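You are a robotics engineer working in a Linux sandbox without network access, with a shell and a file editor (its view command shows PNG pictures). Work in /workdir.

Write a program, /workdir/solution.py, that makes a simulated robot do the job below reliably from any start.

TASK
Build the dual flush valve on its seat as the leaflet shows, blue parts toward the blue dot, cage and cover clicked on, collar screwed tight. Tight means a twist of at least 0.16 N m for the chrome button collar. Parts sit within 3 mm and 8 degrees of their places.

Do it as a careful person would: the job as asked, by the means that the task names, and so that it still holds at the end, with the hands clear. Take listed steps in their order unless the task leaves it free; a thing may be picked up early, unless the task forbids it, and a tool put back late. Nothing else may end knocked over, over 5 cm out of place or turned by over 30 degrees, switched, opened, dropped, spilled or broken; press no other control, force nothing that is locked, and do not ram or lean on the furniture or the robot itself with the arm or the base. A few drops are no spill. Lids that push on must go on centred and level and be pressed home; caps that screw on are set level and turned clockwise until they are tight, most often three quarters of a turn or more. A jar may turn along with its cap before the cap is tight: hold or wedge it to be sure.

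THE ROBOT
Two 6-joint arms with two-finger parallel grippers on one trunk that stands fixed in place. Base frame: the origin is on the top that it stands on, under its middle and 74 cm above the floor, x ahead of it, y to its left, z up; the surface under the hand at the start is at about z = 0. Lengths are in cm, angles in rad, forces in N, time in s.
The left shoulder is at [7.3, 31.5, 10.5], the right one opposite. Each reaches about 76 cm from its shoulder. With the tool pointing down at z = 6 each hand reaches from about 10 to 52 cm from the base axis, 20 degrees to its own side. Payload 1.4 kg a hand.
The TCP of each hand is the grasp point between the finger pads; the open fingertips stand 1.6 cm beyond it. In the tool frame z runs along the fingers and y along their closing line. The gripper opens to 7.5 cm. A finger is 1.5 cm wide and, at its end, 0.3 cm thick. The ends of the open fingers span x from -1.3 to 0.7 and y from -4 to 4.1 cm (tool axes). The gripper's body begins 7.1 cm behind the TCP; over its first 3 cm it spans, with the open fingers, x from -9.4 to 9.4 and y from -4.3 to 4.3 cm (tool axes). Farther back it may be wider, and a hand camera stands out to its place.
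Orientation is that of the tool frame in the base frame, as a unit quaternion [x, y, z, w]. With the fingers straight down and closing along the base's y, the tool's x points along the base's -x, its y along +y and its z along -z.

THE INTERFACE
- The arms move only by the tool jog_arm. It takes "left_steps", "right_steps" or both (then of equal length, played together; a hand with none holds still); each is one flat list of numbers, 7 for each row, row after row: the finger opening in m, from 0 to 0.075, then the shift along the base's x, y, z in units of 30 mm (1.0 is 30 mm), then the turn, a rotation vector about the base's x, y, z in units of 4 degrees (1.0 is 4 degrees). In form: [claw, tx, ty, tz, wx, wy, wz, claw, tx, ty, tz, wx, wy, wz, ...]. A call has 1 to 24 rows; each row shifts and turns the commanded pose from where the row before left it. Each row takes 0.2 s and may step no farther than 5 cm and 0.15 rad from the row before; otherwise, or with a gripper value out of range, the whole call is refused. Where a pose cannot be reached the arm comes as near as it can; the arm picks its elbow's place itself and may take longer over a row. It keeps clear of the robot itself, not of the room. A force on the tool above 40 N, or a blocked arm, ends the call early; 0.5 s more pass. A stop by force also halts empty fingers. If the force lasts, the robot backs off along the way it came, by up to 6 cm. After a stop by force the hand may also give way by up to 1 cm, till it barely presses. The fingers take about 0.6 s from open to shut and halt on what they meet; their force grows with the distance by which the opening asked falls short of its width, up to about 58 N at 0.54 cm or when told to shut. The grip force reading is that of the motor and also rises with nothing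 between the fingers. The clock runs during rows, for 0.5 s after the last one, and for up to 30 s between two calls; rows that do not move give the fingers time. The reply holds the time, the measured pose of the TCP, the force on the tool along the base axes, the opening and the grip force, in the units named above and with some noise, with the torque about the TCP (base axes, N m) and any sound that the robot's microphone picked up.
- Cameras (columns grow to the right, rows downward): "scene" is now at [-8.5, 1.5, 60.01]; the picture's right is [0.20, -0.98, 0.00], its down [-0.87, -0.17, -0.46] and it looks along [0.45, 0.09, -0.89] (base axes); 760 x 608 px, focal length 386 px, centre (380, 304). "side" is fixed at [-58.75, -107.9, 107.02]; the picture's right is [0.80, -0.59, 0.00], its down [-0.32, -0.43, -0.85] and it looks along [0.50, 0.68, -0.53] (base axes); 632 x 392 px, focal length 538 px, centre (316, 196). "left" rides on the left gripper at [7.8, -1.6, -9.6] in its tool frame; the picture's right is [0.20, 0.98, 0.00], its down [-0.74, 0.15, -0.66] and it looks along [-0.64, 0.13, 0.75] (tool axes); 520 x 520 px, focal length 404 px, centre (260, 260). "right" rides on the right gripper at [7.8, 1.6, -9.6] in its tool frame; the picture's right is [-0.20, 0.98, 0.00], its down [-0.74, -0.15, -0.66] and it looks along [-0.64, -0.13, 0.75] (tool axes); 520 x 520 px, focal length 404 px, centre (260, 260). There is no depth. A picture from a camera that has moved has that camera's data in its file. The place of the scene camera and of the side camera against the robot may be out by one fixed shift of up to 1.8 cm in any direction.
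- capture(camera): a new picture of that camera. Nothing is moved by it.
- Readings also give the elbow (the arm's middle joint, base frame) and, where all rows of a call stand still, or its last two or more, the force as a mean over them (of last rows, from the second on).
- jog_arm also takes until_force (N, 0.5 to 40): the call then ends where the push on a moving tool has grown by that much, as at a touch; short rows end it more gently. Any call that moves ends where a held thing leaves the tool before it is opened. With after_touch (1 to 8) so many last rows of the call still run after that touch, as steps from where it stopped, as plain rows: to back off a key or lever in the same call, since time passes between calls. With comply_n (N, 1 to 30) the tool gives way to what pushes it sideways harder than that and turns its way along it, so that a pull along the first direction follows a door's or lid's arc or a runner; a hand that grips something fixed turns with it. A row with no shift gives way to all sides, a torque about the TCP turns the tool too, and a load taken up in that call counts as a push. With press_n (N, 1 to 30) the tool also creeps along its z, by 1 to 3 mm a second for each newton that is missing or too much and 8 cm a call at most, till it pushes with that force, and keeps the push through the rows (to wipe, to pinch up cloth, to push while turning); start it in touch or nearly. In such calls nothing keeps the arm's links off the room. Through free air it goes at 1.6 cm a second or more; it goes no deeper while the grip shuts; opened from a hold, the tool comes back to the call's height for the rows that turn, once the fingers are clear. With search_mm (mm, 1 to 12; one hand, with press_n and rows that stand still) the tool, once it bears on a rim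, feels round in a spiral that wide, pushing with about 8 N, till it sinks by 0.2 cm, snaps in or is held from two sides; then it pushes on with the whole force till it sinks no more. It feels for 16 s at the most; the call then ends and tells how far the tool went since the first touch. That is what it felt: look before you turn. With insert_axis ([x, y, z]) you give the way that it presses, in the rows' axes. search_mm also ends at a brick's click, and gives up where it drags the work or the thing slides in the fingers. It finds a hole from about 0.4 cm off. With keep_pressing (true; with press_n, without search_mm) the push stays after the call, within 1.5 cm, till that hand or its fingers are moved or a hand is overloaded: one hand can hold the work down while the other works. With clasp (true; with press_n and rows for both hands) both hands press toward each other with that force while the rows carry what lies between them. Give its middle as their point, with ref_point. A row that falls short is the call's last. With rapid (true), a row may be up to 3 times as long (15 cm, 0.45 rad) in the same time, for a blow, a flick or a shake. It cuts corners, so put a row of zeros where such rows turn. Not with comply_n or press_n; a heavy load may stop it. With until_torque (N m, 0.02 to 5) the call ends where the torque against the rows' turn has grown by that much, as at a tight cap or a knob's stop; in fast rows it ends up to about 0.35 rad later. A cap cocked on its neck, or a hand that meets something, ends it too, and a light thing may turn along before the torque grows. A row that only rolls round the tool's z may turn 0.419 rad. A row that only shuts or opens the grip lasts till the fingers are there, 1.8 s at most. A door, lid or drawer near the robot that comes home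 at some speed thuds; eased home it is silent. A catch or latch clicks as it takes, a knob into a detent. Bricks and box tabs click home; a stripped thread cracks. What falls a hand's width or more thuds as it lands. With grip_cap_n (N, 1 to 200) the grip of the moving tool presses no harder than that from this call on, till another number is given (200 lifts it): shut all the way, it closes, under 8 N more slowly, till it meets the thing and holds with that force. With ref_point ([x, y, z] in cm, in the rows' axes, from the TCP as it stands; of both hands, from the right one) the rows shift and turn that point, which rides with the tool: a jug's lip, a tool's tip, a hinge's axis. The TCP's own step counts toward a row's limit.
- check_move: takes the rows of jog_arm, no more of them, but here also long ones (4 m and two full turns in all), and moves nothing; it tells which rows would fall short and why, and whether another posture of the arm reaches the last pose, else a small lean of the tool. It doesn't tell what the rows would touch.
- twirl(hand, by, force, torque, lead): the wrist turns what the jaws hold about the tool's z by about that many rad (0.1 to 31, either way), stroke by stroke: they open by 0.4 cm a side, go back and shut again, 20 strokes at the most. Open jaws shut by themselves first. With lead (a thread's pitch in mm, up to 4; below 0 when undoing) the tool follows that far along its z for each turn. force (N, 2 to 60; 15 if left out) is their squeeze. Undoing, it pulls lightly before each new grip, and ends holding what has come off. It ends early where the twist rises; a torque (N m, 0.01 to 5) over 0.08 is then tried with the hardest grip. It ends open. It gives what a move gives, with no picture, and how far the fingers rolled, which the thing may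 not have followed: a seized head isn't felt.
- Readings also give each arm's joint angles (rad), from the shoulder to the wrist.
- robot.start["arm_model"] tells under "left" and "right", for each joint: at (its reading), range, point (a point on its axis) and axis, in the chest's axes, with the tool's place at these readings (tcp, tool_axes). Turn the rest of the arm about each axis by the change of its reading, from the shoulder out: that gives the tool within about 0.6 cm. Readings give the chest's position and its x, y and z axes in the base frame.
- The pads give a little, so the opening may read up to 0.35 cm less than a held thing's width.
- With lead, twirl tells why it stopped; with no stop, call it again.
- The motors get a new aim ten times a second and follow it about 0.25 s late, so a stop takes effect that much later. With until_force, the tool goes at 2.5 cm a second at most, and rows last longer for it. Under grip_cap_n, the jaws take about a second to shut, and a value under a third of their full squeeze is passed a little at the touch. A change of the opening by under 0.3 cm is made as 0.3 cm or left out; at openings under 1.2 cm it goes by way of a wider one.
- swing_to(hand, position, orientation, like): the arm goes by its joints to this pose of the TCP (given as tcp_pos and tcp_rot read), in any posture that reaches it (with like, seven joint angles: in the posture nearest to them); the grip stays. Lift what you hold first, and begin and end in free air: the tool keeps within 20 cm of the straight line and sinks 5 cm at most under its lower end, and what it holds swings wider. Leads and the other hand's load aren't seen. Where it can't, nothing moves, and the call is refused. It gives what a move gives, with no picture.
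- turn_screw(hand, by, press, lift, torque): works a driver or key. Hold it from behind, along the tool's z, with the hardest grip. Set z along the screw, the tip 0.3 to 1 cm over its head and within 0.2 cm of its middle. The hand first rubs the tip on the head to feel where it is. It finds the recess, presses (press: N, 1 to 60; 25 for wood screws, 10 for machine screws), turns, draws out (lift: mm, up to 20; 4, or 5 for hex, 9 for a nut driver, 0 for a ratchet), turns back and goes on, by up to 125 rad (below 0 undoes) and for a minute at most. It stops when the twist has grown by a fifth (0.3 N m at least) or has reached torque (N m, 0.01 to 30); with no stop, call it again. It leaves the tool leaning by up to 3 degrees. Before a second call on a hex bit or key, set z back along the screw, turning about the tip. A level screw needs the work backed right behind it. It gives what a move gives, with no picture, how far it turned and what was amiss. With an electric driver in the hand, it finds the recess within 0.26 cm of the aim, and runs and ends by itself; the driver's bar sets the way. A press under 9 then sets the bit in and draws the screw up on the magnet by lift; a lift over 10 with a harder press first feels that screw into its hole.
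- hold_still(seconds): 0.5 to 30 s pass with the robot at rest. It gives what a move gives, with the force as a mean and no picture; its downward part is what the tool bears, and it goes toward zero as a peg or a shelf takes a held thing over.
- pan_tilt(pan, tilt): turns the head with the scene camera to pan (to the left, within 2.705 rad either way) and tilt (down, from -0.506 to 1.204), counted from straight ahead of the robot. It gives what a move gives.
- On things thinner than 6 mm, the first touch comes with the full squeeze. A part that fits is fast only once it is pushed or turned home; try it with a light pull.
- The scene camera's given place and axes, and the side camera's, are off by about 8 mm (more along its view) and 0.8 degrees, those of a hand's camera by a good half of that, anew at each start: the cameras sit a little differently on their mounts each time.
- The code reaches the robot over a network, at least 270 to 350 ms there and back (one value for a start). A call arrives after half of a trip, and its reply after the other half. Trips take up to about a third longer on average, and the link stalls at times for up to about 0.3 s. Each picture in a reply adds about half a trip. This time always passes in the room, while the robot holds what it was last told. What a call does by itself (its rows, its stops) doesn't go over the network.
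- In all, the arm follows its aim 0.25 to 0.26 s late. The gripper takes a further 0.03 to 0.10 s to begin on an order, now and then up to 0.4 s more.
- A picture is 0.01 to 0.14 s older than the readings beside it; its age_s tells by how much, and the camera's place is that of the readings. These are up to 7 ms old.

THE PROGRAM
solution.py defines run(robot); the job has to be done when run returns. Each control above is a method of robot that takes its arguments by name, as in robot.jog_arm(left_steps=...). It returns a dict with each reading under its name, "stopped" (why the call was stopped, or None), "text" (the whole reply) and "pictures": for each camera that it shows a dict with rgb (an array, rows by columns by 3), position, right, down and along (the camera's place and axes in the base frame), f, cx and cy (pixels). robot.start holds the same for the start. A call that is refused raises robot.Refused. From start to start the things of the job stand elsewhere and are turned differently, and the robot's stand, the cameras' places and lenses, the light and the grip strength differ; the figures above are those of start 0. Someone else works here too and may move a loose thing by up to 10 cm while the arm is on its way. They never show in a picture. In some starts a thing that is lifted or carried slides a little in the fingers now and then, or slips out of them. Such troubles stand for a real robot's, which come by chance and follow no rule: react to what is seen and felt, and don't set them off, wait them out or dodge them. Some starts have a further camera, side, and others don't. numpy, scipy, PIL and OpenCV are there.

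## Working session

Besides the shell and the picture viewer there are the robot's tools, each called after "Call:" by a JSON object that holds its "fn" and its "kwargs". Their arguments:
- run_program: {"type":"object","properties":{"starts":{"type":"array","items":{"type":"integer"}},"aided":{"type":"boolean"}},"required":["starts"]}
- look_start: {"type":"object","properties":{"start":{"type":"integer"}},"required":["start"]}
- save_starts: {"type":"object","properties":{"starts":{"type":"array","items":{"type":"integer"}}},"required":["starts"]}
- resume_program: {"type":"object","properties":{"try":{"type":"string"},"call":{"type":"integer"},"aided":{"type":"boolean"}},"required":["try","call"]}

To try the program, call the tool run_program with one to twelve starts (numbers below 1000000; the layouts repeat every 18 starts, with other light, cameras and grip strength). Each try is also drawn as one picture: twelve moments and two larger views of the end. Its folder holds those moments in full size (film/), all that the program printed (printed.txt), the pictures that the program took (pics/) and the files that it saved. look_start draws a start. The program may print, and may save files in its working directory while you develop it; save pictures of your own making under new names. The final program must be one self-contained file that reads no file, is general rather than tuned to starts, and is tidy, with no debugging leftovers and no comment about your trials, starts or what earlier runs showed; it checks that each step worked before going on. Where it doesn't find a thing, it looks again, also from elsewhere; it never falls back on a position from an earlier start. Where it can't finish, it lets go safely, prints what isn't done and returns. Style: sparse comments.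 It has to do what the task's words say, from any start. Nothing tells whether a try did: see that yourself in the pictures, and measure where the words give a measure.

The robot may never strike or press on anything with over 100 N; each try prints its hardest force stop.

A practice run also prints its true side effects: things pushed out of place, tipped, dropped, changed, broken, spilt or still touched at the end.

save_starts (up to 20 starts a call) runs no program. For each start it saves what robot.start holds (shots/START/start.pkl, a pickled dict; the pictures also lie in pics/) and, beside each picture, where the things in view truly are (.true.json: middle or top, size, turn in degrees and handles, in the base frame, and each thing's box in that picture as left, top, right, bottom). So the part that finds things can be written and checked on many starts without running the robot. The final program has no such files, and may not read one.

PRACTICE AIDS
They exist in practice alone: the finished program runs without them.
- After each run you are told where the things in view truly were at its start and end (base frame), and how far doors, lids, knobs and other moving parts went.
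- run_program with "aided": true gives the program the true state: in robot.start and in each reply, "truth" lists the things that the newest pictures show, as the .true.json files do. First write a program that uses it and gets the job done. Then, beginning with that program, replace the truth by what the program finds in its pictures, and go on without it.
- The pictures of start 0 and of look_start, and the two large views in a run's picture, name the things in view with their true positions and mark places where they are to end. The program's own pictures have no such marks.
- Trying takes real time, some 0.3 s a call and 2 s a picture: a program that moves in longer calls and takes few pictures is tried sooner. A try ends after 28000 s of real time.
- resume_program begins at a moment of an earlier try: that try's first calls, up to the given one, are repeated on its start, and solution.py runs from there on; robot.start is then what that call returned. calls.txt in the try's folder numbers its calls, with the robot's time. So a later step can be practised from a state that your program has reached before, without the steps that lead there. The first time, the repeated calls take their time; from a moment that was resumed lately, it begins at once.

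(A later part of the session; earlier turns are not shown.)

```bash
cd /workdir && cat src/c_parts.py src/j_plan.py
```

```text
def ring(material, inner, outer, height, bevel=0.0, mouth=0.0):
    """A ring with bevelled outer corners and a bevelled bore."""
    profile = [(inner + mouth, 0), (outer - bevel, 0), (outer, bevel), (outer, height - bevel), (outer - bevel, height),
               (inner + mouth, height), (inner, height - mouth), (inner, mouth), (inner + mouth, 0)]
    return Shape().turned(material, [p for p, before in zip(profile, [None] + profile) if p != before])


def seat_shape():
    s = Shape().box(WOOD, -8.2, 8.2, -5.2, 5.2, 0, 1.2).turned(WHITE, [(3.9, 1.2), (3.9, 2.4), (0, 2.4)])
    s.turned(WHITE, [(2.95, 2.4), (2.95, 2.65), (2.8, 2.8), (2.6, 2.8), (2.45, 2.65), (2.45, 2.4)])
    s.disc(BLACK, (0, 0), 1.17, 2.4)
    for a in (-1, 1):
        s.box(WHITE, 3 * a, 6.2 * a, -1.28, 1.28, 1.2, 2.398).disc(BLUE if a > 0 else GREEN, (7.2 * a, 0), 0.68, 1.2)
        for b in (-1, 1):
            s.box(WHITE, 4.4 * a, 6 * a, 0.85 * b, 1.28 * b, 2.4, 2.95).disc(STEEL, (7.5 * a, 4.5 * b), 0.33, 1.2)
    return s.done(0.4)


def stand_shape():
    s = Shape().box(WOOD, -4.2, 4.2, -1.8, 1.8, 0, 0.6)
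    for a in (-1, 1):
        s.turned(WOOD, [(0.7, 0.6), (0.7, 2), (0.4, 2), (0.4, 0.6)], (2.1 * a, 0))
        for b in (-1, 1):
            s.disc(STEEL, (3.5 * a, 1.1 * b), 0.33, 0.6)
    return s.done(0.25)


def nest_shape():
    s = Shape().box(WOOD, -2.5, 2.5, -2.5, 2.5, 0, 0.6)
    return s.turned(WOOD, [(1.7, 0.6), (1.7, 1.3), (1.1, 1.3), (1.1, 0.6)]).done()


def leaflet_shape():
    foot = [(-9.65, -21, 0), (9.65, -21, 0), (9.65, 21, 0), (-9.65, 21, 0)]
    return Shape().block(WHITE, foot, [(5.5, -21, 26.4), (5.8, -21, 26.4), (5.8, 21, 26.4), (5.5, 21, 26.4)]).done(1)


def tube_shape():
    return Shape().turned(GREY, [(0.78, 0), (1, 0), (1, 0.7), (2.1, 0.7), (2.1, 1), (2, 1.1), (1.09, 1.1), (1.09, 7.7),
                                 (0.99, 7.8), (0.78, 7.8), (0.78, 0)]).done()


def cage_shape():
    s = ring(WHITE, 3.02, 3.5, 0.9).turned(WHITE, [(2.58, 3.4), (2.8, 3.4), (2.8, 8.8), (2.58, 8.8), (2.58, 3.4)])
    for a in (-1, 1):
        s.box(WHITE, 3.3 * a, 6 * a, -0.78, 0.78, 0.002, 0.898)
        s.turned(BLUE if a > 0 else GREEN, [(0.7, 0.9), (0.7, 2.96), (0.3, 2.96), (0.3, 10.3), (0.2, 10.4), (0, 10.4)],
                 (5 * a, 0))
    for k in range(4):
        ends = [[(r0, -0.5, z), (r1, -0.5, z), (r1, 0.5, z), (r0, 0.5, z)] for r0, r1, z in ((3.05, 3.47, 0.8), (2.48, 2.9, 3.7))]
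        s.block(WHITE, *(np.array(ends) @ rz(PI / 4 + k * PI / 2).T))
    return s.done(0.35)


def cover_shape():
    s = Shape().turned(GREY, [(0, 0), (2.8, 0), (2.8, 0.8), (2.7, 0.9), (2.4, 0.9), (2.4, 2.15), (2.25, 2.3), (2.08, 2.3),
                              (2.08, 0.8), (0, 0.8)])
    for a in (-1, 1):
        s.turned(GREY, [(0.64, 0.8), (0.64, 2.4), (0.45, 2.4), (0.33, 2.28), (0.33, 0.8)], (a, 0))
        s.box(GREY, 2.6 * a, 4.55 * a, -0.6, 0.6, 0.002, 0.818)
        s.turned(GREY, [(0.32, 0), (0.8, 0), (0.8, 0.82), (0.32, 0.82), (0.32, 0)], (5 * a, 0))
    return s.done(0.25)


def collar_shape():
    return Shape().turned(CHROME, [(2.5, 0), (2.85, 0), (2.85, 1.5), (2.8, 1.5), (2.8, 3.25), (2.65, 3.4), (2.25, 3.4),
                                   (2.13, 3.28), (2.13, 1.4), (2.5, 1.4), (2.5, 0)]).done()


def rod_shape(colour):
    return Shape().turned(colour, [(0, 0), (0.22, 0), (0.29, 0.08), (0.29, 3.72), (0.22, 3.8), (0, 3.8)]).done(0.2)


def button_shape(colour):
    a = np.linspace(-1, 1, 13) * np.arccos(0.08 / 2.045)
    s = Shape().prism(WHITE, 2.045 * np.c_[np.cos(a), np.sin(a)], 1.2, 2.2).disc(colour, (1.03, 0), 0.58, 2.2)
    half = [(1.96, 0.56), (1.68, 1.17), (1, 1.78), (0.08, 1.6)]
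    s.prism(WHITE, [(x, -y) for x, y in half[::-1]] + [(2.04, 0)] + half, 0, 1.2)
    return s.turned(GREY, [(0, -0.004), (0.4, -0.004)], (1, 0)).done(0.25)


@lru_cache(maxsize=None)
def jaws_shape(width):
    """Both fingers, in tool axes."""
    levels = [(1.6, -0.3, 0.28), (1.2, -0.8, 0.38), (-1.02, -2.96, 0.76), (-3.33, -4.95, 1.71), (-5.12, -8.15, 2.45)]
    s = Shape()
    for side in (-1, 1):
        sections = [[(x, side * (y + width / 2), z) for x, y in ((0.72, lean), (far, lean), (far, back), (0.72, back))]
                    for z, far, back in levels for lean in [0.053 * (1.6 - z) - 0.04]]
        for a, b in zip(sections, sections[1:]):
            s.block(FINGER, a, b)
    return s.done(0.25)


class Thing(Body):
    """Something on the table; T is where it is believed to be, give or take doubt, or None.

    turns: how many turns about its axis look alike (0: all). lies: how else than upright it may rest.
    """

    def __init__(self, name, shape, colour, turns, lies=()):
        super().__init__(shape, None)
        self.name, self.colour, self.turns, self.doubt = name, colour, turns, 0.0
        self.rests = []
        for R in (np.eye(3), *lies):
            middle = R @ shape.middle
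            self.rests.append(pose(R, (-middle[0], -middle[1], -(shape.points @ R[2]).min())))
        self.odds, self.not_at = [1.0] + [0.7] * len(lies), []

    def alike(self):
        """The turns about its axis that leave it looking the same."""
        return pose(rz(np.arange(self.turns or 24) * 2 * PI / (self.turns or 24)))

    def spun_like(self, T, like):
        """T turned about the thing's axis, as far as that leaves it looking the same, to be nearest to like."""
        M = T[:3, :3].T @ like[:3, :3]
        angle = np.arctan2(M[1, 0] - M[0, 1], M[0, 0] + M[1, 1])
        return T @ pose(rz(angle - (wrap(angle, 2 * PI / self.turns) if self.turns else 0)))

    def at_rest(self, T):
        """The pose in which it comes to rest if it is let go at T."""
        poses = T @ self.alike()
        _, i, k = min((norm(P[2, :3] - R[2, :3]), i, k) for i, P in enumerate(poses) for k, R in enumerate(self.rests))
        M = poses[i, :3, :3] @ self.rests[k][:3, :3].T
        yaw = np.arctan2(M[1, 0] - M[0, 1], M[0, 0] + M[1, 1])
        return pose(rz(yaw), move(T, self.shape.middle) * [1, 1, 0]) @ self.rests[k]


class Part(Thing):
    """A part of the valve.

    It belongs at goal in the frame of base. It is clear of the valve from clear above there, and its close fit begins
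    at entry. The jaws take it where it is this far across (None: all of it), at one of the heights holds and with the
    force squeeze; it has clicked on by the time that it is pressed with push.
    """

    def __init__(self, name, shape, colour, turns, lies, base, goal, entry, across, holds, squeeze, clear=0.0, push=0.0):
        super().__init__(name, shape, colour, turns, lies)
        self.base, self.goal, self.entry, self.clear, self.push = base, goal, entry, max(entry, clear), push
        self.across, self.holds, self.squeeze = across, holds, squeeze
        self.fitted, self.failed, self.last_seen, self.twin = False, [], None, None

    def widths(self, G):
        """How wide the part is between the jaws, for tool poses G in its frame."""
        if self.across:
            return np.full(G.shape[:-2], self.across)
        return np.ptp(G[..., :3, 1] @ self.shape.points.T, axis=-1).round(1)

    def pinch(self, heading):
        """Where level jaws that close across heading meet the part: the middle, and how far the two places are staggered."""
        if self.across:
            return 0.0, 0.0, 0.0
        points = self.shape.points[self.shape.points[:, 2] >= 0] @ rz(heading)
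        low, high = (points[s * points[:, 1] > (s * points[:, 1]).max() - 0.02].mean(0) for s in (-1, 1))
        return *(rz(heading) @ (low + high) / 2)[:2], abs(high[0] - low[0])

    def lose(self, near, fell=False):
        """Forgets where the part is; after a fall it may lie any way up."""
        self.T, self.last_seen, self.fitted = None, near, False
        if fell:
            self.odds, self.not_at = [1.0] * len(self.rests), []

    def miss(self):
        """Notes that the part is not to be had where it was thought to be."""
        self.not_at.append(self.middle())
        self.lose(self.middle())

    def beside(self):
        """Whether it has to go in beside its twin."""
        return bool(self.twin and self.twin.fitted)

    def home(self):
        return self.base.T @ self.goal

    def misses_by(self, T, goal):
        """About how far sideways the part's rim at T is from where it is at goal, after sinking."""
        d = gap(T, goal)
        return norm(np.r_[d[:2], 2.5 * d[3:5], 0.7 * self.shape.radius * d[5] * (self.turns > 0)])


def valve_parts(seat):
    """The parts in the leaflet's order; the seat's x axis points to the blue dot."""
    side, over = [rx(PI / 2)], [rx(PI)]
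    washer = Part("washer", ring(RED, 1.1, 2.4, 1.0, 0.1, 0.1).done(), RED, 0, [], seat, shift(z=2.4), 0.55, 4.8, [0.85], 8)
    tube = Part("lift tube", tube_shape(), GREY, 0, [rx(98.5 * DEG)], washer, shift(z=0.3), 0.7, 2.18, [6.6, 4.0], 20)
    cage = Part("cage", cage_shape(), WHITE, 1, [rx(-95 * DEG), rx(95 * DEG)], seat, shift(z=2.4), 0.55, 5.6, [7.8, 6.8, 5.4, 4.5],
                45, clear=8.1, push=38)
    cage.odds = [0.95, 1.0, 0.9]
    floats = [Part(f"{name} float", ring(colour, 0.34, r, h, 0.2, 0.15).done(0.25), colour, 0, side, cage, shift(x, 0, 2.96),
                   7.44, 2 * r, [h - 0.9, h / 2], 15) for name, colour, r, h, x in (("blue", BLUE, 1.8, 4.2, 5), ("green", GREEN, 1.5, 2.6, -5))]
    cover = Part("cover", cover_shape(), GREY, 2, over, cage, shift(z=8.8), 1.6, 4.8, [1.7], 45, push=38)
    colours = (("blue", BLUE, 0), ("green", GREEN, PI))
    rods = [Part(f"{name} push rod", rod_shape(colour), colour, 0, side, cover, pose(rz(yaw)) @ shift(1, 0, 0.87), 1.55, 0.58,
                 [3.3, 1.9], 15) for name, colour, yaw in colours]
    collar = Part("collar", collar_shape(), CHROME, 0, side + over, cover, shift(z=0.9), 1.4, 5.6, [2.4], 25, clear=3.8)
    buttons = [Part(f"{name} button", button_shape(colour), WHITE, 1, over + [ry(PI / 2), ry(-PI / 2)], cover,
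                    pose(rz(yaw), (0, 0, 3.47)), 1.2, None, [1.9], 20, clear=2.2) for name, colour, yaw in colours]
    buttons[0].twin, buttons[1].twin = buttons[::-1]
    return [washer, tube, cage, *floats, cover, *rods, collar, *buttons]
# ---------------------------------------------------------------- planning grasps

LOOK, HOVER, REGRASP, PITCH = 6.0, 0.7, 4.0, 0.2
HEIGHTS = np.array([0, 0.15, 0.3, 0.45, 0.6, 0.75, 0.9, 1.3, 1.8, 2.5, 3.5, 5, 7])


def opening_for(width):
    return np.minimum(width + 2.2, 7.3)


@lru_cache(maxsize=None)
def grasps(part):
    """Tool poses in the part's frame, what speaks against each, and in which of its rests each can be taken."""
    headings = [h for h in np.arange(24 if part.turns else 1) * 15 * DEG if part.pinch(h)[2] < 1.1]
    tilts = np.r_[-175:-30:10, -30:40:5, 45:185:10] * DEG
    heading, tilt, hold, depth = (g.ravel() for g in np.meshgrid(headings, tilts, part.holds, (0.4, 1.0)))
    x, y, stagger = np.array([part.pinch(h) for h in headings])[np.searchsorted(headings, heading)].T
    G = tool_pose(np.c_[x, y, hold], heading, tilt)
    G = G @ shift(-0.05 - 0.3 * np.sin(2 * tilt) * (depth < 0.5), 0, depth - 1.72)
    cost = 0.4 * (depth < 0.5) + 0.25 * np.array([part.holds.index(h) for h in hold]) + 3 * stagger
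    cost += 1.5 * (part.across is None) * (np.abs(np.cos(heading)) > 0.7)
    usable = np.zeros((len(part.rests), len(G)), bool)
    for width in np.unique(part.widths(G)):
        k = np.flatnonzero(part.widths(G) == width)
        for opening, back in ((width + 0.7, 0), (opening_for(width), 1), (opening_for(width), 2.5)):
            balls = carry_balls(G[k] @ shift(z=-back), np.vstack([finger_balls(opening), palm_balls(1, opening)]))
            room = part.shape.distance(balls[..., :3].reshape(-1, 3)).reshape(len(k), -1) - balls[..., 3]
            k = k[room.min(1) > 0.05]
        hand = np.vstack([finger_balls(width + 0.7), palm_balls(1, width), palm_balls(-1, width)])
        for i, rest in enumerate(part.rests):
            for spin in part.alike()[::6] if part.turns == 0 else [np.eye(4)]:
                T = rest @ spin @ G[k]
                balls = carry_balls(T, hand)
                usable[i, k] |= (np.abs(T[:, 2, 1]) < 0.05) & (T[:, 2, 2] < -0.45) & ((balls[..., 2] - balls[..., 3]).min(1) > 0.1)
    k = usable.any(0)
    return G[k], cost[k], usable[:, k]


def strain(q):
    """What speaks against working at joint angles q; infinite where a joint is too near its end."""
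    m = margin(q)
    return np.where(m > 0.11, 4 * np.maximum(0.3 - m, 0) + 0.5 * (q[..., 4] - PI / 2) ** 2 + 0.05 * q[..., 5] ** 2, np.inf)


class Planner(Lookout):
    """Chooses the hand and the grasp for a part, and where to set it down in between if no single grasp will do."""

    def rooms(self, arm, part, q, openings):
        """The room around the arm, but for the part, at joint angles q (m x n x 6) with jaws this wide open (n)."""
        room = np.zeros(q.shape[:2])
        for opening in np.unique(openings):
            room[:, openings == opening] = [self.room(arm, step[openings == opening], opening, [part]) for step in q]
        return room

    def table_costs(self, arm, part, poses, G, exact):
        """For each pose of the part (n) and grasp (m), the cost of taking it or setting it down, and the best spin."""
        spins, aslant = part.alike(), part.across or poses[0, 2, 3] > 5
        T = poses[:, None, None] @ spins[None, :, None] @ G
        cost = np.full(T.shape[:3], np.inf)
        k = np.nonzero((np.abs(T[..., 2, 1]) < (0.45 if exact and aslant else 0.12)) & (T[..., 2, 2] < -0.43))
        T = T[k]
        q = inverse(arm.side, np.array([T, T @ shift(z=-LOOK), shift(z=3) @ T, T @ shift(z=-2.5)][:4 if exact else 2]))
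        c = strain(q).max(0) + (np.arccos(-T[:, 2, 2].clip(-1, 1)) / 0.8) ** 2 + 5 * np.abs(T[:, 2, 1])
        ok = np.flatnonzero(c < np.inf)
        if exact and len(ok):
            room = self.rooms(arm, part, q[:, ok], opening_for(part.widths(G[k[2][ok]]))).min(0)
            c[ok] += np.where(room > 0.08, 2 * np.maximum(0.6 - room, 0), np.inf)
        cost[k] = c
        return cost.min(1), spins[cost.argmin(1)]

    def release_costs(self, arm, part, T, least):
        """For tool poses T at the part's home (n), what speaks against letting go at each of HEIGHTS (m x n)."""
        heights = HEIGHTS[HEIGHTS < part.clear]
        q, widths = inverse(arm.side, shift(z=heights)[:, None] @ T), part.widths(inv(part.home()) @ T)
        room = self.rooms(arm, part, q, widths + 0.7)
        if part.beside():
            room = np.minimum(room, self.rooms(arm, part, q, widths)) + 0.1
        room = np.minimum.accumulate(room[::-1])[::-1]
        allowed = (room > least) & (heights <= (0 if part.push or part.name == "collar" else part.entry - 0.25))[:, None]
        return np.where(allowed, 2 * np.maximum(0.4 - room, 0) + 4 * heights[:, None] / (part.entry + 0.5), np.inf)

    def release_height(self, arm, home):
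        """How high above home the held part must be let go for the fingers to keep clear of the valve."""
        for least in (0.1, 0.0, -0.15):
            costs = self.release_costs(arm, arm.held, (home @ inv(arm.grip))[None], least)[:, 0]
            if costs.min() < np.inf:
                return HEIGHTS[costs.argmin()]
        raise Trouble(f"the {arm.held.name} sits badly in the fingers")

    def goal_costs(self, arm, part, G, push):
        """For each grasp, the cost of fitting the part, and its best spin."""
        spins = part.alike()
        T = (part.home() @ spins[:, None] @ G).reshape(-1, 4, 4)
        q = inverse(arm.side, shift(z=np.linspace(0, max(part.clear + HOVER, 3), 4))[:, None] @ T)
        lean = np.arccos(-T[:, 2, 2].clip(-1, 1))
        cost = strain(q).max(0) + ((lean - 0.15) / 0.42) ** 2 + 3 * np.maximum(T[:, 2, 0], 0)
        cost += 3 * (lean > 0.68)
        cost[(lean > 0.95) | ~may_press(arm.side, q[0], push)] = np.inf
        ok = np.flatnonzero(cost < np.inf)
        if len(ok):
            cost[ok] += self.release_costs(arm, part, T[ok], 0.1).min(0)
        cost = cost.reshape(len(spins), -1)
        strokes = 12 / np.maximum(np.isfinite(cost).sum(0), 1) * (part.name == "collar")
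        askew = 6 * part.beside() * (np.abs(G[:, 0, 1] * G[:, 1, 1]) > 0.3)
        return cost.min(0) + strokes + askew, spins[cost.argmin(0)]

    def free_spots(self, part, count):
        """Places on the table with room around them, spread out."""
        x, y = (g.ravel() for g in np.meshgrid(np.arange(12, 47, 2.0), np.arange(-46, 47, 2.0)))
        spots = np.c_[x, y + self.seat.T[1, 3], 0 * x]
        room = np.linalg.norm(spots[:, None, :2] - [(0, 0), (6, 30), (6, -30)], axis=2).min(1) - 12
        for thing in self.standing(part):
            room = np.minimum(room, thing.shape.distance(move(inv(thing.T), spots + 0.3 * UP)) - 5 * (thing is self.leaflet))
        room[np.linalg.norm(spots[:, None, :2] - [(6, 30), (6, -30)], axis=2).min(1) > 47] = 0
        chosen = []
        while len(chosen) < count and room.max() > part.shape.radius + 1:
            chosen.append(spots[np.minimum(room, part.shape.radius + 8).argmax()])
            room[np.linalg.norm(spots - chosen[-1], axis=1) < 9] = 0
        return chosen

    def stops(self, part, count=14):
        """Poses on the table at which the part may be set down, with the index of each one's rest."""
        poses = [(pose(rz(yaw), spot) @ rest, i) for spot in self.free_spots(part, count) for i, rest in enumerate(part.rests)
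                 for yaw in (np.arange(24) * 15 * DEG if part.turns or i else [0])]
        return np.array([T for T, _ in poses]).reshape(-1, 4, 4), np.array([i for _, i in poses], int)

    def plan(self, part):
        """The next move: arm, the part's pose now, grasp, the pose to carry it to, and whether that is its home; or None."""
        G, own, usable = grasps(part)
        takes, spins = (np.array(a)[:, 0] for a in zip(*(self.table_costs(arm, part, part.T[None], G, True) for arm in self.arms)))
        homes, home_spins = (np.array(a) for a in zip(*(self.goal_costs(arm, part, G, part.push) for arm in self.arms)))
        takes = takes + own + self.dislike(part, spins, G)
        a, g = np.unravel_index((takes + homes).argmin(), takes.shape)
        direct = self.arms[a], part.T @ spins[a, g], G[g], part.goal @ home_spins[a, g], True
        if takes[a, g] + homes[a, g] < takes.min() + homes.min() + REGRASP:
            note("plan", part=part, cost=(takes[a, g], homes[a, g]), G=G[g], arm=self.arms[a])
            return direct
        poses, rests = self.stops(part)
        stop = np.full((len(poses), 2, len(G)), np.inf, np.float32)
        stop_spins = {}

        def weigh(rows, exact):
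            k = np.flatnonzero(usable[rests[rows[0]]])
            for i, arm in enumerate(self.arms):
                stop[rows[:, None], i, k], spin = self.table_costs(arm, part, poses[rows], G[k], exact)
                if exact:
                    stop_spins[rows[0], i] = dict(zip(k, spin[0]))

        for rest in np.unique(rests):
            for rows in np.array_split(np.flatnonzero(rests == rest), 14):
                if len(rows):
                    weigh(rows, False)
        for _ in range(40 if len(poses) else 0):
            onward = homes
            for _ in range(3):
                from_stop = (stop + own + onward).min((1, 2)) + REGRASP
                onward = np.minimum(homes, (stop + from_stop[:, None, None]).min(0))
            a, g = np.unravel_index((takes + onward).argmin(), takes.shape)
            if takes[a, g] + onward[a, g] == np.inf:
                break
            chain_of, holding = [], (a, g)
            while onward[holding] < homes[holding] and len(chain_of) < 4:
                chain_of.append((stop[(slice(None), *holding)] + from_stop).argmin())
                holding = np.unravel_index((stop[chain_of[-1]] + own + onward).argmin(), takes.shape)
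            if not chain_of:
                return direct
            unsure = [p for p in chain_of if (p, 0) not in stop_spins]
            if not unsure:
                note("plan", part=part, cost=(takes[a, g], onward[a, g]), G=G[g], arm=self.arms[a], chain=poses[chain_of])
                return self.arms[a], part.T @ spins[a, g], G[g], poses[chain_of[0]] @ stop_spins[chain_of[0], a][g], False
            weigh(np.array(unsure[:1]), True)
        return direct if (takes + homes).min() < np.inf else None

    def dislike(self, part, spins, G):
        """A cost for grasps like those that have failed on this part."""
        R = (part.T @ spins @ G)[..., :3, :3]
        cost = np.zeros(R.shape[:2])
        for arm, failed in part.failed:
            a = self.arms.index(arm)
            cost[a] += 3 * np.exp(-((R[a] - failed[:3, :3]) ** 2).sum((1, 2)) / 0.3)
        return cost
```

```bash
cd /workdir && cat src/f_find.py src/h_world.py
```

```text
# ---------------------------------------------------------------- finding things

RIVAL = {BLUE: GREEN, GREEN: BLUE}


def likeness(c, material, level=0.0):
    """How well tints c go with a face of this material; level runs from -1 (upright) to 1 (facing up)."""
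    want = TINT[material]
    d = np.linalg.norm(c[..., :2] - want[:2], axis=-1) / (0.07 + 0.36 * norm(want[:2]))
    light = c[..., 2] - want[2] - 0.28 * level
    if material == TABLE:
        light = np.maximum(light, 0) * 1.1
    elif material == WOOD:
        d, light = d * 1.6, light * 1.3
    elif material == CHROME:
        d, light = (d * 0.7, np.minimum(light, 0) * 1.5) if level > 0 else (d * 0.5, np.maximum(light + 0.1, 0) * 1.2)
    return 1 / (1 + (d * d + (light / 0.42) ** 2) ** 2)


def table_mask(view, bodies):
    """The pixels that show the table and neither the robot nor one of the bodies."""
    c = tint(cv2.resize(view.smooth, None, fx=0.25, fy=0.25, interpolation=cv2.INTER_AREA)) - view.bias
    px = np.stack(np.meshgrid(np.arange(c.shape[1]), np.arange(c.shape[0])), -1) * 4 + 1.5
    ground = view.ground(px)
    near = (np.abs(ground[..., :2] - (30, 0)) < (50, 110)).all(-1)
    brown = cv2.erode(((likeness(c, TABLE) > 0.8) & near).astype(np.uint8), np.ones((3, 3)))
    _, labels, stats, _ = cv2.connectedComponentsWithStats(brown)
    large = np.isin(labels, 1 + np.flatnonzero(stats[1:, 4] > 150))
    mask = np.zeros(c.shape[:2], np.uint8) if view.arm is None else near.astype(np.uint8)
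    if large.any():
        cv2.fillConvexPoly(mask, cv2.convexHull(np.argwhere(large)[:, ::-1].astype(np.int32)), 1)
    taken = cast(view.scenery(bodies), view.T[:3, 3], view.rays(px.reshape(-1, 2)))[3] >= 0
    taken = (taken | view.hidden(ground.reshape(-1, 3))).reshape(mask.shape) | (px[..., 1] > view.size[1])
    mask[cv2.dilate(taken.astype(np.uint8), cv2.getStructuringElement(cv2.MORPH_CROSS, (3, 3))) > 0] = 0
    return cv2.resize(mask, view.rgb.shape[1::-1], interpolation=cv2.INTER_NEAREST) > 0


def blobs(view, mask, thing):
    """Middles and sizes (in pixels) of patches in the thing's colour that are large enough to be it."""
    c = tint(view.smooth) - view.bias
    colour = WHITE if thing.colour == CHROME else thing.colour
    like = np.maximum(likeness(c, colour, 1), likeness(c, colour, -0.5))
    patch = like > (np.maximum(0.6, likeness(c, TABLE) + 0.2) if colour == WOOD else 0.5)
    count, _, stats, middles = cv2.connectedComponentsWithStats(
        cv2.morphologyEx((patch & mask).astype(np.uint8), cv2.MORPH_CLOSE, np.ones((3, 3))))
    found = []
    for (x, y, w, h, area), middle in zip(stats[1:], middles[1:]):
        scale = view.f / norm(view.ground(middle, 1.0) - view.T[:3, 3])
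        least = 0.012 if thing.colour == CHROME else 0.06
        if area > max(5, least * (thing.shape.radius * scale) ** 2) and max(w, h) < 24 * scale:
            found.append((area / scale ** 2, np.array([x + w / 2, y + h / 2]), max(w, h) / 2))
    return [b[1:] for b in sorted(found, key=lambda b: -b[0])[:14]]


def colour_matches(view, mask, thing, rest, middle, size):
    """Poses of the thing, resting near a patch, with how well the picture's colours bear each out."""
    height = move(rest, thing.shape.middle)[2]
    spot = view.ground(middle, height)
    scale = view.f / ((spot - view.T[:3, 3]) @ view.T[:3, 2])
    radius = thing.shape.radius * scale
    step = max(1.0, radius / 18)
    n = int(1.2 * radius / step) + 4
    m = n + int((abs(size - 0.8 * radius) + 0.3 * radius) / step) + 2
    small, wide = (middle + step * np.stack(np.meshgrid(g, g), -1) for g in (np.arange(-n, n + 1), np.arange(-m, m + 1)))
    c = tint(view.sample(wide)) - view.bias
    clear = cv2.remap(mask.astype(np.uint8), wide.astype(np.float32), None, cv2.INTER_NEAREST) > 0
    maps, found = {}, []

    def mean_likeness(where, material, level):
        if (material, level) not in maps:
            maps[material, level] = np.where(clear, likeness(c, material, level), 0.4).astype(np.float32)
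        return cv2.matchTemplate(maps[material, level], where.astype(np.float32), cv2.TM_CCORR) / where.sum()

    upright = abs(rest[2, 2]) > 0.99
    count = (1 if thing.turns == 0 else 24 // thing.turns) if upright else 24
    rays = view.rays(small.reshape(-1, 2))
    for yaw in np.arange(count) * 15 * DEG:
        T = pose(rz(yaw), spot * [1, 1, 0]) @ rest
        _, material, normal, owner = (a.reshape(small.shape[:2] + a.shape[1:]) for a in cast([Body(thing.shape, T)], view.T[:3, 3], rays))
        inside = (owner >= 0).astype(np.uint8)
        around = cv2.dilate(inside, np.ones((7, 7))) > cv2.dilate(inside, np.ones((3, 3)))
        faces = [(around, TABLE, 0)] + [((inside > 0) & (material == k) & ((normal[..., 2] > 0.45) == (level > 0)), k, level)
                                        for k in np.unique(material[inside > 0]) for level in (-1, 1)]
        faces = [(np.sqrt(face[0].sum()) * (2.5 if face[1] in (BLUE, GREEN) else 1), mean_likeness(*face))
                 for face in faces if face[0].sum() > 3]
        score = np.exp(sum(w * np.log(0.1 + 0.9 * np.maximum(s, 0)) for w, s in faces) / sum(w for w, _ in faces))
        row, column = np.unravel_index(score.argmax(), score.shape)
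        found.append((score[row, column], pose(rz(yaw), view.ground(wide[row + n, column + n], height) * [1, 1, 0]) @ rest))
    return found


def on_table(thing, rest, view):
    """The belief that the thing rests on the table, which a hand's camera may see a little too high or aslant."""
    give = 0.01 if view.arm is None else 0.4
    roll = 8 if abs(rest[1, 2]) > 0.9 else 2 * give
    return Tie(thing, spread((2, 2, give), (2 * give, roll, 15)), handle=inv(rest) @ shift(*move(rest, thing.shape.middle)))


def find(view, thing, bodies, near=None):
    """Poses on the table where the picture may show the thing, each after its score, the best first."""
    mask = table_mask(view, bodies)
    matches, found = [], []
    for middle, size in blobs(view, mask, thing):
        if near is None or norm((view.ground(middle, 1.0) - near)[:2]) < 16:
            for rest, odds in zip(thing.rests, thing.odds):
                best = sorted(colour_matches(view, mask, thing, rest, middle, size), key=lambda m: -m[0])[:2]
                matches += [(score * odds, T, rest, odds) for score, T in best]
    for score, T, rest, odds in sorted(matches, key=lambda m: -m[0])[:7]:
        body = Body(thing.shape, T)
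        px = max(3.0, 0.45 * view.f / norm(body.middle() - view.T[:3, 3]))
        edges, _ = fit([(view, body)], bodies + [body], [body], [on_table(body, rest, view)], (px, px / 2 + 1.5, 2))
        colour, in_sight = colour_support(view, body, bodies)
        score = max(score, np.sqrt(score * 0.9 * odds * colour))
        found.append((score * np.sqrt(edges[0].support()[0] * min(in_sight / 0.6, 1)), body.T))
    return sorted(found, key=lambda m: -m[0])


def colour_support(view, body, bodies):
    """How well the picture's colours go with the body, and the share of it that is in sight; 0 if blue and green are swapped."""
    corners = view.project(move(body.T, body.shape.points))
    px = np.stack(np.meshgrid(*np.linspace(corners.min(0), corners.max(0), 36).T), -1).reshape(-1, 2)
    eye, rays = view.T[:3, 3], view.rays(px)
    dist, material, normal, owner = cast([body], eye, rays)
    seen = (owner == 0) & view.inside(px) & ~view.hidden(eye + rays * dist[:, None])
    seen &= cast(view.scenery([b for b in bodies if b is not body]), eye, rays)[0] > dist - 0.05
    if seen.sum() < 5:
        return 0.0, 0.0
    c = tint(view.sample(px)) - view.bias
    scores, weights = [], []
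    for k in np.unique(material[seen]):
        face = c[seen & (material == k)]
        own, swapped = (np.max([likeness(face, m, level) for level in (-2, -1, 0, 1)], 0).mean() for m in (k, RIVAL.get(k, k)))
        if len(face) > 8 and swapped > own + 0.4:
            return 0.0, 0.0
        scores.append(own)
        weights.append(np.sqrt(len(face)) * (2.5 if k in (BLUE, GREEN) else 1))
    return float(np.exp(np.average(np.log(0.1 + 0.9 * np.array(scores)), weights=weights))), seen.sum() / (owner == 0).sum()


def track(views, shape, T, bodies, give, reach, handle=None):
    """The pose near T, within about give, that fits the pictures best, after its score."""
    body = Body(shape, T)
    bodies = bodies + [body]
    tie = Tie(body, give, handle=handle)
    shift_body(views[0], body, bodies, reach)
    edges, _ = fit([(view, body) for view in views], bodies, [body], [tie], (min(reach, 9), 5, 2.5))
    return score_of(edges, bodies), body.T


def support_of(edges):
    shares, amounts = np.array([e.support() for e in edges]).T
    return float(shares @ amounts / (amounts.sum() + 1e-6))


def score_of(edges, bodies):
    """How well the pictures' edges and colours bear out a fitted body."""
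    shares, amounts = np.array([e.support() for e in edges]).T
    colours = np.array([colour_support(e.view, e.body, bodies)[0] for e in edges])
    return float(0.9 * (colours * np.sqrt(shares)) @ amounts / (amounts.sum() + 1e-6))


def streak(view, rod, T):
    """A score for a rod at T that is too thin for the picture to show its colour unmixed."""
    around = np.stack(np.meshgrid(*[np.arange(-2, 2.1, 0.5)] * 2), -1).reshape(-1, 2)
    px = view.project(move(T, np.outer(np.linspace(2, 3.5, 4), UP)))[:, None] + around
    c = tint(view.sample(px))[..., :2] - view.bias[:2] - TINT[TABLE, :2]
    u, v = want = TINT[rod.colour, :2] - TINT[TABLE, :2]
    share = (c @ want - 0.5 * np.abs(c @ (v, -u))) / (want @ want)
    return min(3 * (share.max(1).mean() - 0.2), 0.56) * view.inside(px).all(), T


def find_leaflet(view, leaflet, bodies):
    """The leaflet's pose, from where its pale face meets the table."""
    c = tint(view.smooth) - view.bias
    face = cv2.GaussianBlur(likeness(c, WHITE, 0.3) - likeness(c, TABLE), (0, 0), 1.5)
    x, y, yaw = (g.ravel() for g in np.meshgrid(np.arange(42, 76, 0.7), np.arange(-45, 46, 1.0), np.arange(-24, 25, 2) * DEG))
    T = pose(rz(yaw), np.c_[x, y, 0 * x])
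    along = np.linspace(-20, 20, 11)
    probes = ([(-9.2, a, 0.8) for a in along] + [(-9.65 + 0.58 * z, 20.2 * s, z) for z in (2, 5) for s in (-1, 1)],
              [(-10.8, a, 0) for a in along] + [(-9.65 + 0.58 * z, 22.2 * s, z) for z in (2, 5) for s in (-1, 1)])
    inner, outer = (np.clip(view.project(move(T, P)), 0, view.size - 1).astype(int) for P in probes)
    score = (face[inner[..., 1], inner[..., 0]] - face[outer[..., 1], outer[..., 0]]).mean(1) / 2
    body = Body(leaflet.shape, T[score.argmax()])
    fit([(view, body)], bodies + [body], [body], [on_table(body, np.eye(4), view)], (5, 3))
    return score.max(), body.T


def outline_shift(view, body, bodies, reach):
    """The ray to the body's middle, and the ray to where the picture shows it, within reach pixels."""
    edges, px = Edges(view, body, bodies), view.project(body.middle())
    return view.rays(px), view.rays(px + (edges.best_shift(reach, 1.5)[0] if len(edges.local) > 8 else 0))


def turn_view(view, body, bodies, reach):
    believed, seen = outline_shift(view, body, bodies, reach)
    view.T = pose(turn_onto(seen, believed) @ view.T[:3, :3], view.T[:3, 3])


def shift_body(view, body, bodies, reach):
    believed, seen = outline_shift(view, body, bodies, reach)
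    body.T = pose(p=(seen - believed) * norm(body.middle() - view.T[:3, 3])) @ body.T


def mount_from_fingers(views, jaws, given):
    """Where a hand's camera sits in its tool frame, from its pictures of the fingers."""
    fingers = Body(jaws, np.eye(4))

    def fitted(view, start, rough):
        view = copy(view)
        view.T, view.screens, view.balls = start, [], view.balls[:0]
        if rough:
            believed, seen = outline_shift(view, fingers, [fingers], 55)
            view.T = pose(p=(believed - seen) * norm(start[:3, 3])) @ start
        tie = Tie(view, spread(0.8, 0.6), expected=given)
        edges, _ = fit([(view, fingers)], [fingers], [view], [tie], (20, 14, 9, 6, 4, 2.5)[3 - 3 * rough:], noise=2.0)
        return edges[0].support()[0], view.T

    depths = (0, 0.7, -0.7, 1.4, -1.4, 2.1, -2.1)
    starts = [fitted(views[k % len(views)], given @ shift(z=depth), True)[1] for k, depth in enumerate(2 * depths)]
    fits = max(([fitted(view, start, False) for view in views] for start in distinct(starts)), key=lambda f: sum(s for s, _ in f))
    return nudge(given, np.median([gap(given, T) for _, T in fits], 0))


def distinct(poses):
    return [T for k, T in enumerate(poses) if all(norm(gap(T, before)[:3]) > 0.15 for before in poses[:k])]
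# ---------------------------------------------------------------- keeping clear

POST = np.vstack([beads((0, 0, -1), (0, 0, 3), 5.5, 2), beads((0, 0, 7), (-14, 0, 45), 3.0, 10),
                  beads((-14, 0, 50), (-9, 0, 59), 7.0, 2)])
POSTURES = np.array([(0.0, 1.2, 1.4), (-0.25, 1.5, 1.2), (-0.9, 2.1, 1.0)])


def base_balls(side):
    return np.vstack([beads((6, -30 * side, 1), (6, -30 * side, 9), 4.6, 3),
                      beads((6, -37 * side, -3), (6, -23 * side, -3), 4.6, 6)])


def guard_balls(side):
    """The room around an arm's foot that the robot keeps its hands out of."""
    return np.vstack([beads((6, -30 * side, 1), (6, -30 * side, 10.3), 6.9, 4),
                      beads((6, -37.7 * side, 3), (6, -22.3 * side, 3), 4.7, 7)])


def ball_gaps(balls, others):
    """The least distance from each set of balls (... x n x 4) to the others."""
    a, b = balls[..., :3], others[:, :3]
    d = np.sqrt(np.maximum((a * a).sum(-1)[..., None] + (b * b).sum(-1) - 2 * a @ b.T, 0))
    return (d - balls[..., 3:] - others[:, 3]).min((-1, -2))


def robot_balls(arm, q, width=None):
    """Balls that fill the arm, the gripper's body and, more roughly, the fingers."""
    width = arm.width if width is None else width
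    fingers = [beads((x, s * (width / 2 + 0.5), z), (-1, s * (width / 2 + 0.8), -4), 1.1, 4)
               for s in (-1, 1) for x, z in ((0, 0.8), (-5, -4))]
    hand = carry_balls(forward(arm.side, q), np.vstack([palm_balls(arm.side, width)] + fingers))
    return np.concatenate([arm_balls(arm.side, q), hand], -2)


class World:
    """The arms and the things on the table, and the room between them."""

    def __init__(self, robot, things):
        self.robot, self.things = Listener(robot), things
        self.arms = [Arm(self.robot, name) for name in SIDE]

    def other(self, arm):
        return self.arms[arm is self.arms[0]]

    def standing(self, *but):
        held = [arm.held for arm in self.arms]
        return [t for t in self.things if t.T is not None and t not in but and t not in held]

    def gaps(self, balls, but=()):
        """The least distance from each set of balls to the table and to the things on it."""
        flat = balls.reshape(-1, 4)
        d = flat[:, 2] - flat[:, 3]
        for thing in self.standing(*but):
            reach = thing.shape.radius + thing.doubt + 2.5 + flat[:, 3]
            k = np.flatnonzero(((flat[:, :3] - thing.middle()) ** 2).sum(1) < reach ** 2)
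            if len(k):
                local = move(inv(thing.T), flat[k, :3])
                d[k] = np.minimum(d[k], thing.shape.distance(local) - flat[k, 3] - thing.doubt)
        return d.reshape(balls.shape[:-1]).min(-1)

    def room(self, arm, q, width, but=(), other=False):
        """How much room the arm has at joint angles q (n x 6); its bulky parts count as larger than they are."""
        bulk = robot_balls(arm, q, width)
        fine = np.concatenate([bulk[:, 2:-16] + [0, 0, 0, 0.4], carry_balls(forward(arm.side, q), finger_balls(width))], 1)
        room = self.gaps(fine, but)
        room = np.minimum(room, ball_gaps(bulk, np.vstack([POST, guard_balls(-arm.side)])) - 1.0)
        room = np.minimum(room, ball_gaps(bulk[:, 14:], guard_balls(arm.side)))
        upper = bulk[:, None, :7, :3] - bulk[:, 19:, None, :3]
        room = np.minimum(room, (np.linalg.norm(upper, axis=-1) - bulk[:, 19:, None, 3]).min((1, 2)) - 5.0)
        if other:
            other = self.other(arm)
            room = np.minimum(room, ball_gaps(bulk, robot_balls(other, other.q)) - 3.0)
        return room

    def back_off(self, arm, least=0.0):
        """Raises the empty hand till its fingers have room, however they open or shut."""
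        heights = least + np.arange(0, 9, 0.4)
        fingers = np.vstack([finger_balls(width) for width in np.linspace(0, 7.5, 9)])
        height = heights[np.minimum(self.gaps(carry_balls(shift(z=heights) @ arm.aimed, fingers)), 1.2).argmax()]
        if height > 0:
            arm.rise(height)

    def route(self, arm, goal, detours=150, high=9.0):
        """Corners of a way in joint angles to goal that keeps clear, and high between its ends, or None."""
        start, load = arm.target, None
        width = arm.width if arm.held else arm.opening
        if arm.held:
            points = arm.held.shape.points
            points = move(arm.grip, points[::len(points) // 50 + 1])
            load = np.c_[points, np.full(len(points), 0.2)]

        def survey(q):
            T = forward(arm.side, q)
            room = np.minimum(self.room(arm, q, width, other=True), 30 * margin(q))
            if load is not None:
                balls = carry_balls(T, load)
                room = np.minimum(room, np.minimum(self.gaps(balls), ball_gaps(balls, POST)))
            return T[:, :3, 3], room

        ends, end_room = survey(np.array([start, goal]))
        known = {}

        def clear(a, b):
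            key = a.tobytes() + b.tobytes()
            if key not in known:
                at, room = survey(np.linspace(a, b, int(np.abs(b - a).max() / 0.05) + 3))
                away = at[:, None] - ends
                need = np.minimum((end_room - 0.15 + 0.2 * np.linalg.norm(away, axis=2)).min(1), 1.5)
                floor = (ends[:, 2] - 1 + 0.4 * np.maximum(np.linalg.norm(away[..., :2], axis=2) - 4, 0)).min(1)
                known[key] = (room >= need).all() and (at[:, 2] >= np.minimum(floor, high + 1.6)).all()
            return known[key]

        def lifted(q):
            return [q] + [q + share * np.r_[0, posture - q[1:4], 0, 0] for posture in POSTURES for share in (0.3, 0.6, 1)]

        def length(way):
            return sum(np.abs(b - a).max() + 0.3 * norm(b - a) + 0.3 for a, b in zip(way, way[1:]))

        ways = [[start] + [q for q in (a, b) if q is not start and q is not goal] + [goal]
                for a in lifted(start) for b in lifted(goal)]
        random = np.random.default_rng(0)
        for _ in range(detours):
            middle = start + random.random() * (goal - start) + random.normal(0, 0.35, 6) - [0, 0.3, 0.1, 0.1, 0, 0]
            if margin(middle) > 0.1:
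                ways += [[start, middle, goal], [start, lifted(start)[1], middle, lifted(goal)[1], goal]]
        for way in sorted(ways, key=length):
            if all(clear(a, b) for a, b in zip(way, way[1:])):
                return way[1:]
        return self.route(arm, goal, detours, 0.0) if high and detours else None

    def go(self, arm, goal):
        """Takes the arm to the joint angles goal, after getting the other one out of its way if need be."""
        way = None
        if self.room(arm, goal[None], arm.opening, other=True)[0] > min(1.5, self.room(arm, goal[None], arm.opening)[0]) - 1e-6:
            way = self.route(arm, goal, 0)
        if way is None:
            self.park(self.other(arm))
            way = self.route(arm, goal)
        if way is None:
            raise Trouble(f"no clear way for the {arm.name} arm")
        arm.swing(way)

    def park(self, arm, heading=100):
        goal = np.r_[-heading * DEG, POSTURES[0], PI / 2, 0]
        if np.abs(goal - arm.target).max() > 0.05:
            way = self.route(arm, goal)
            if way is None:
                raise Trouble(f"no clear way to park the {arm.name} arm")
            arm.swing(way)
```

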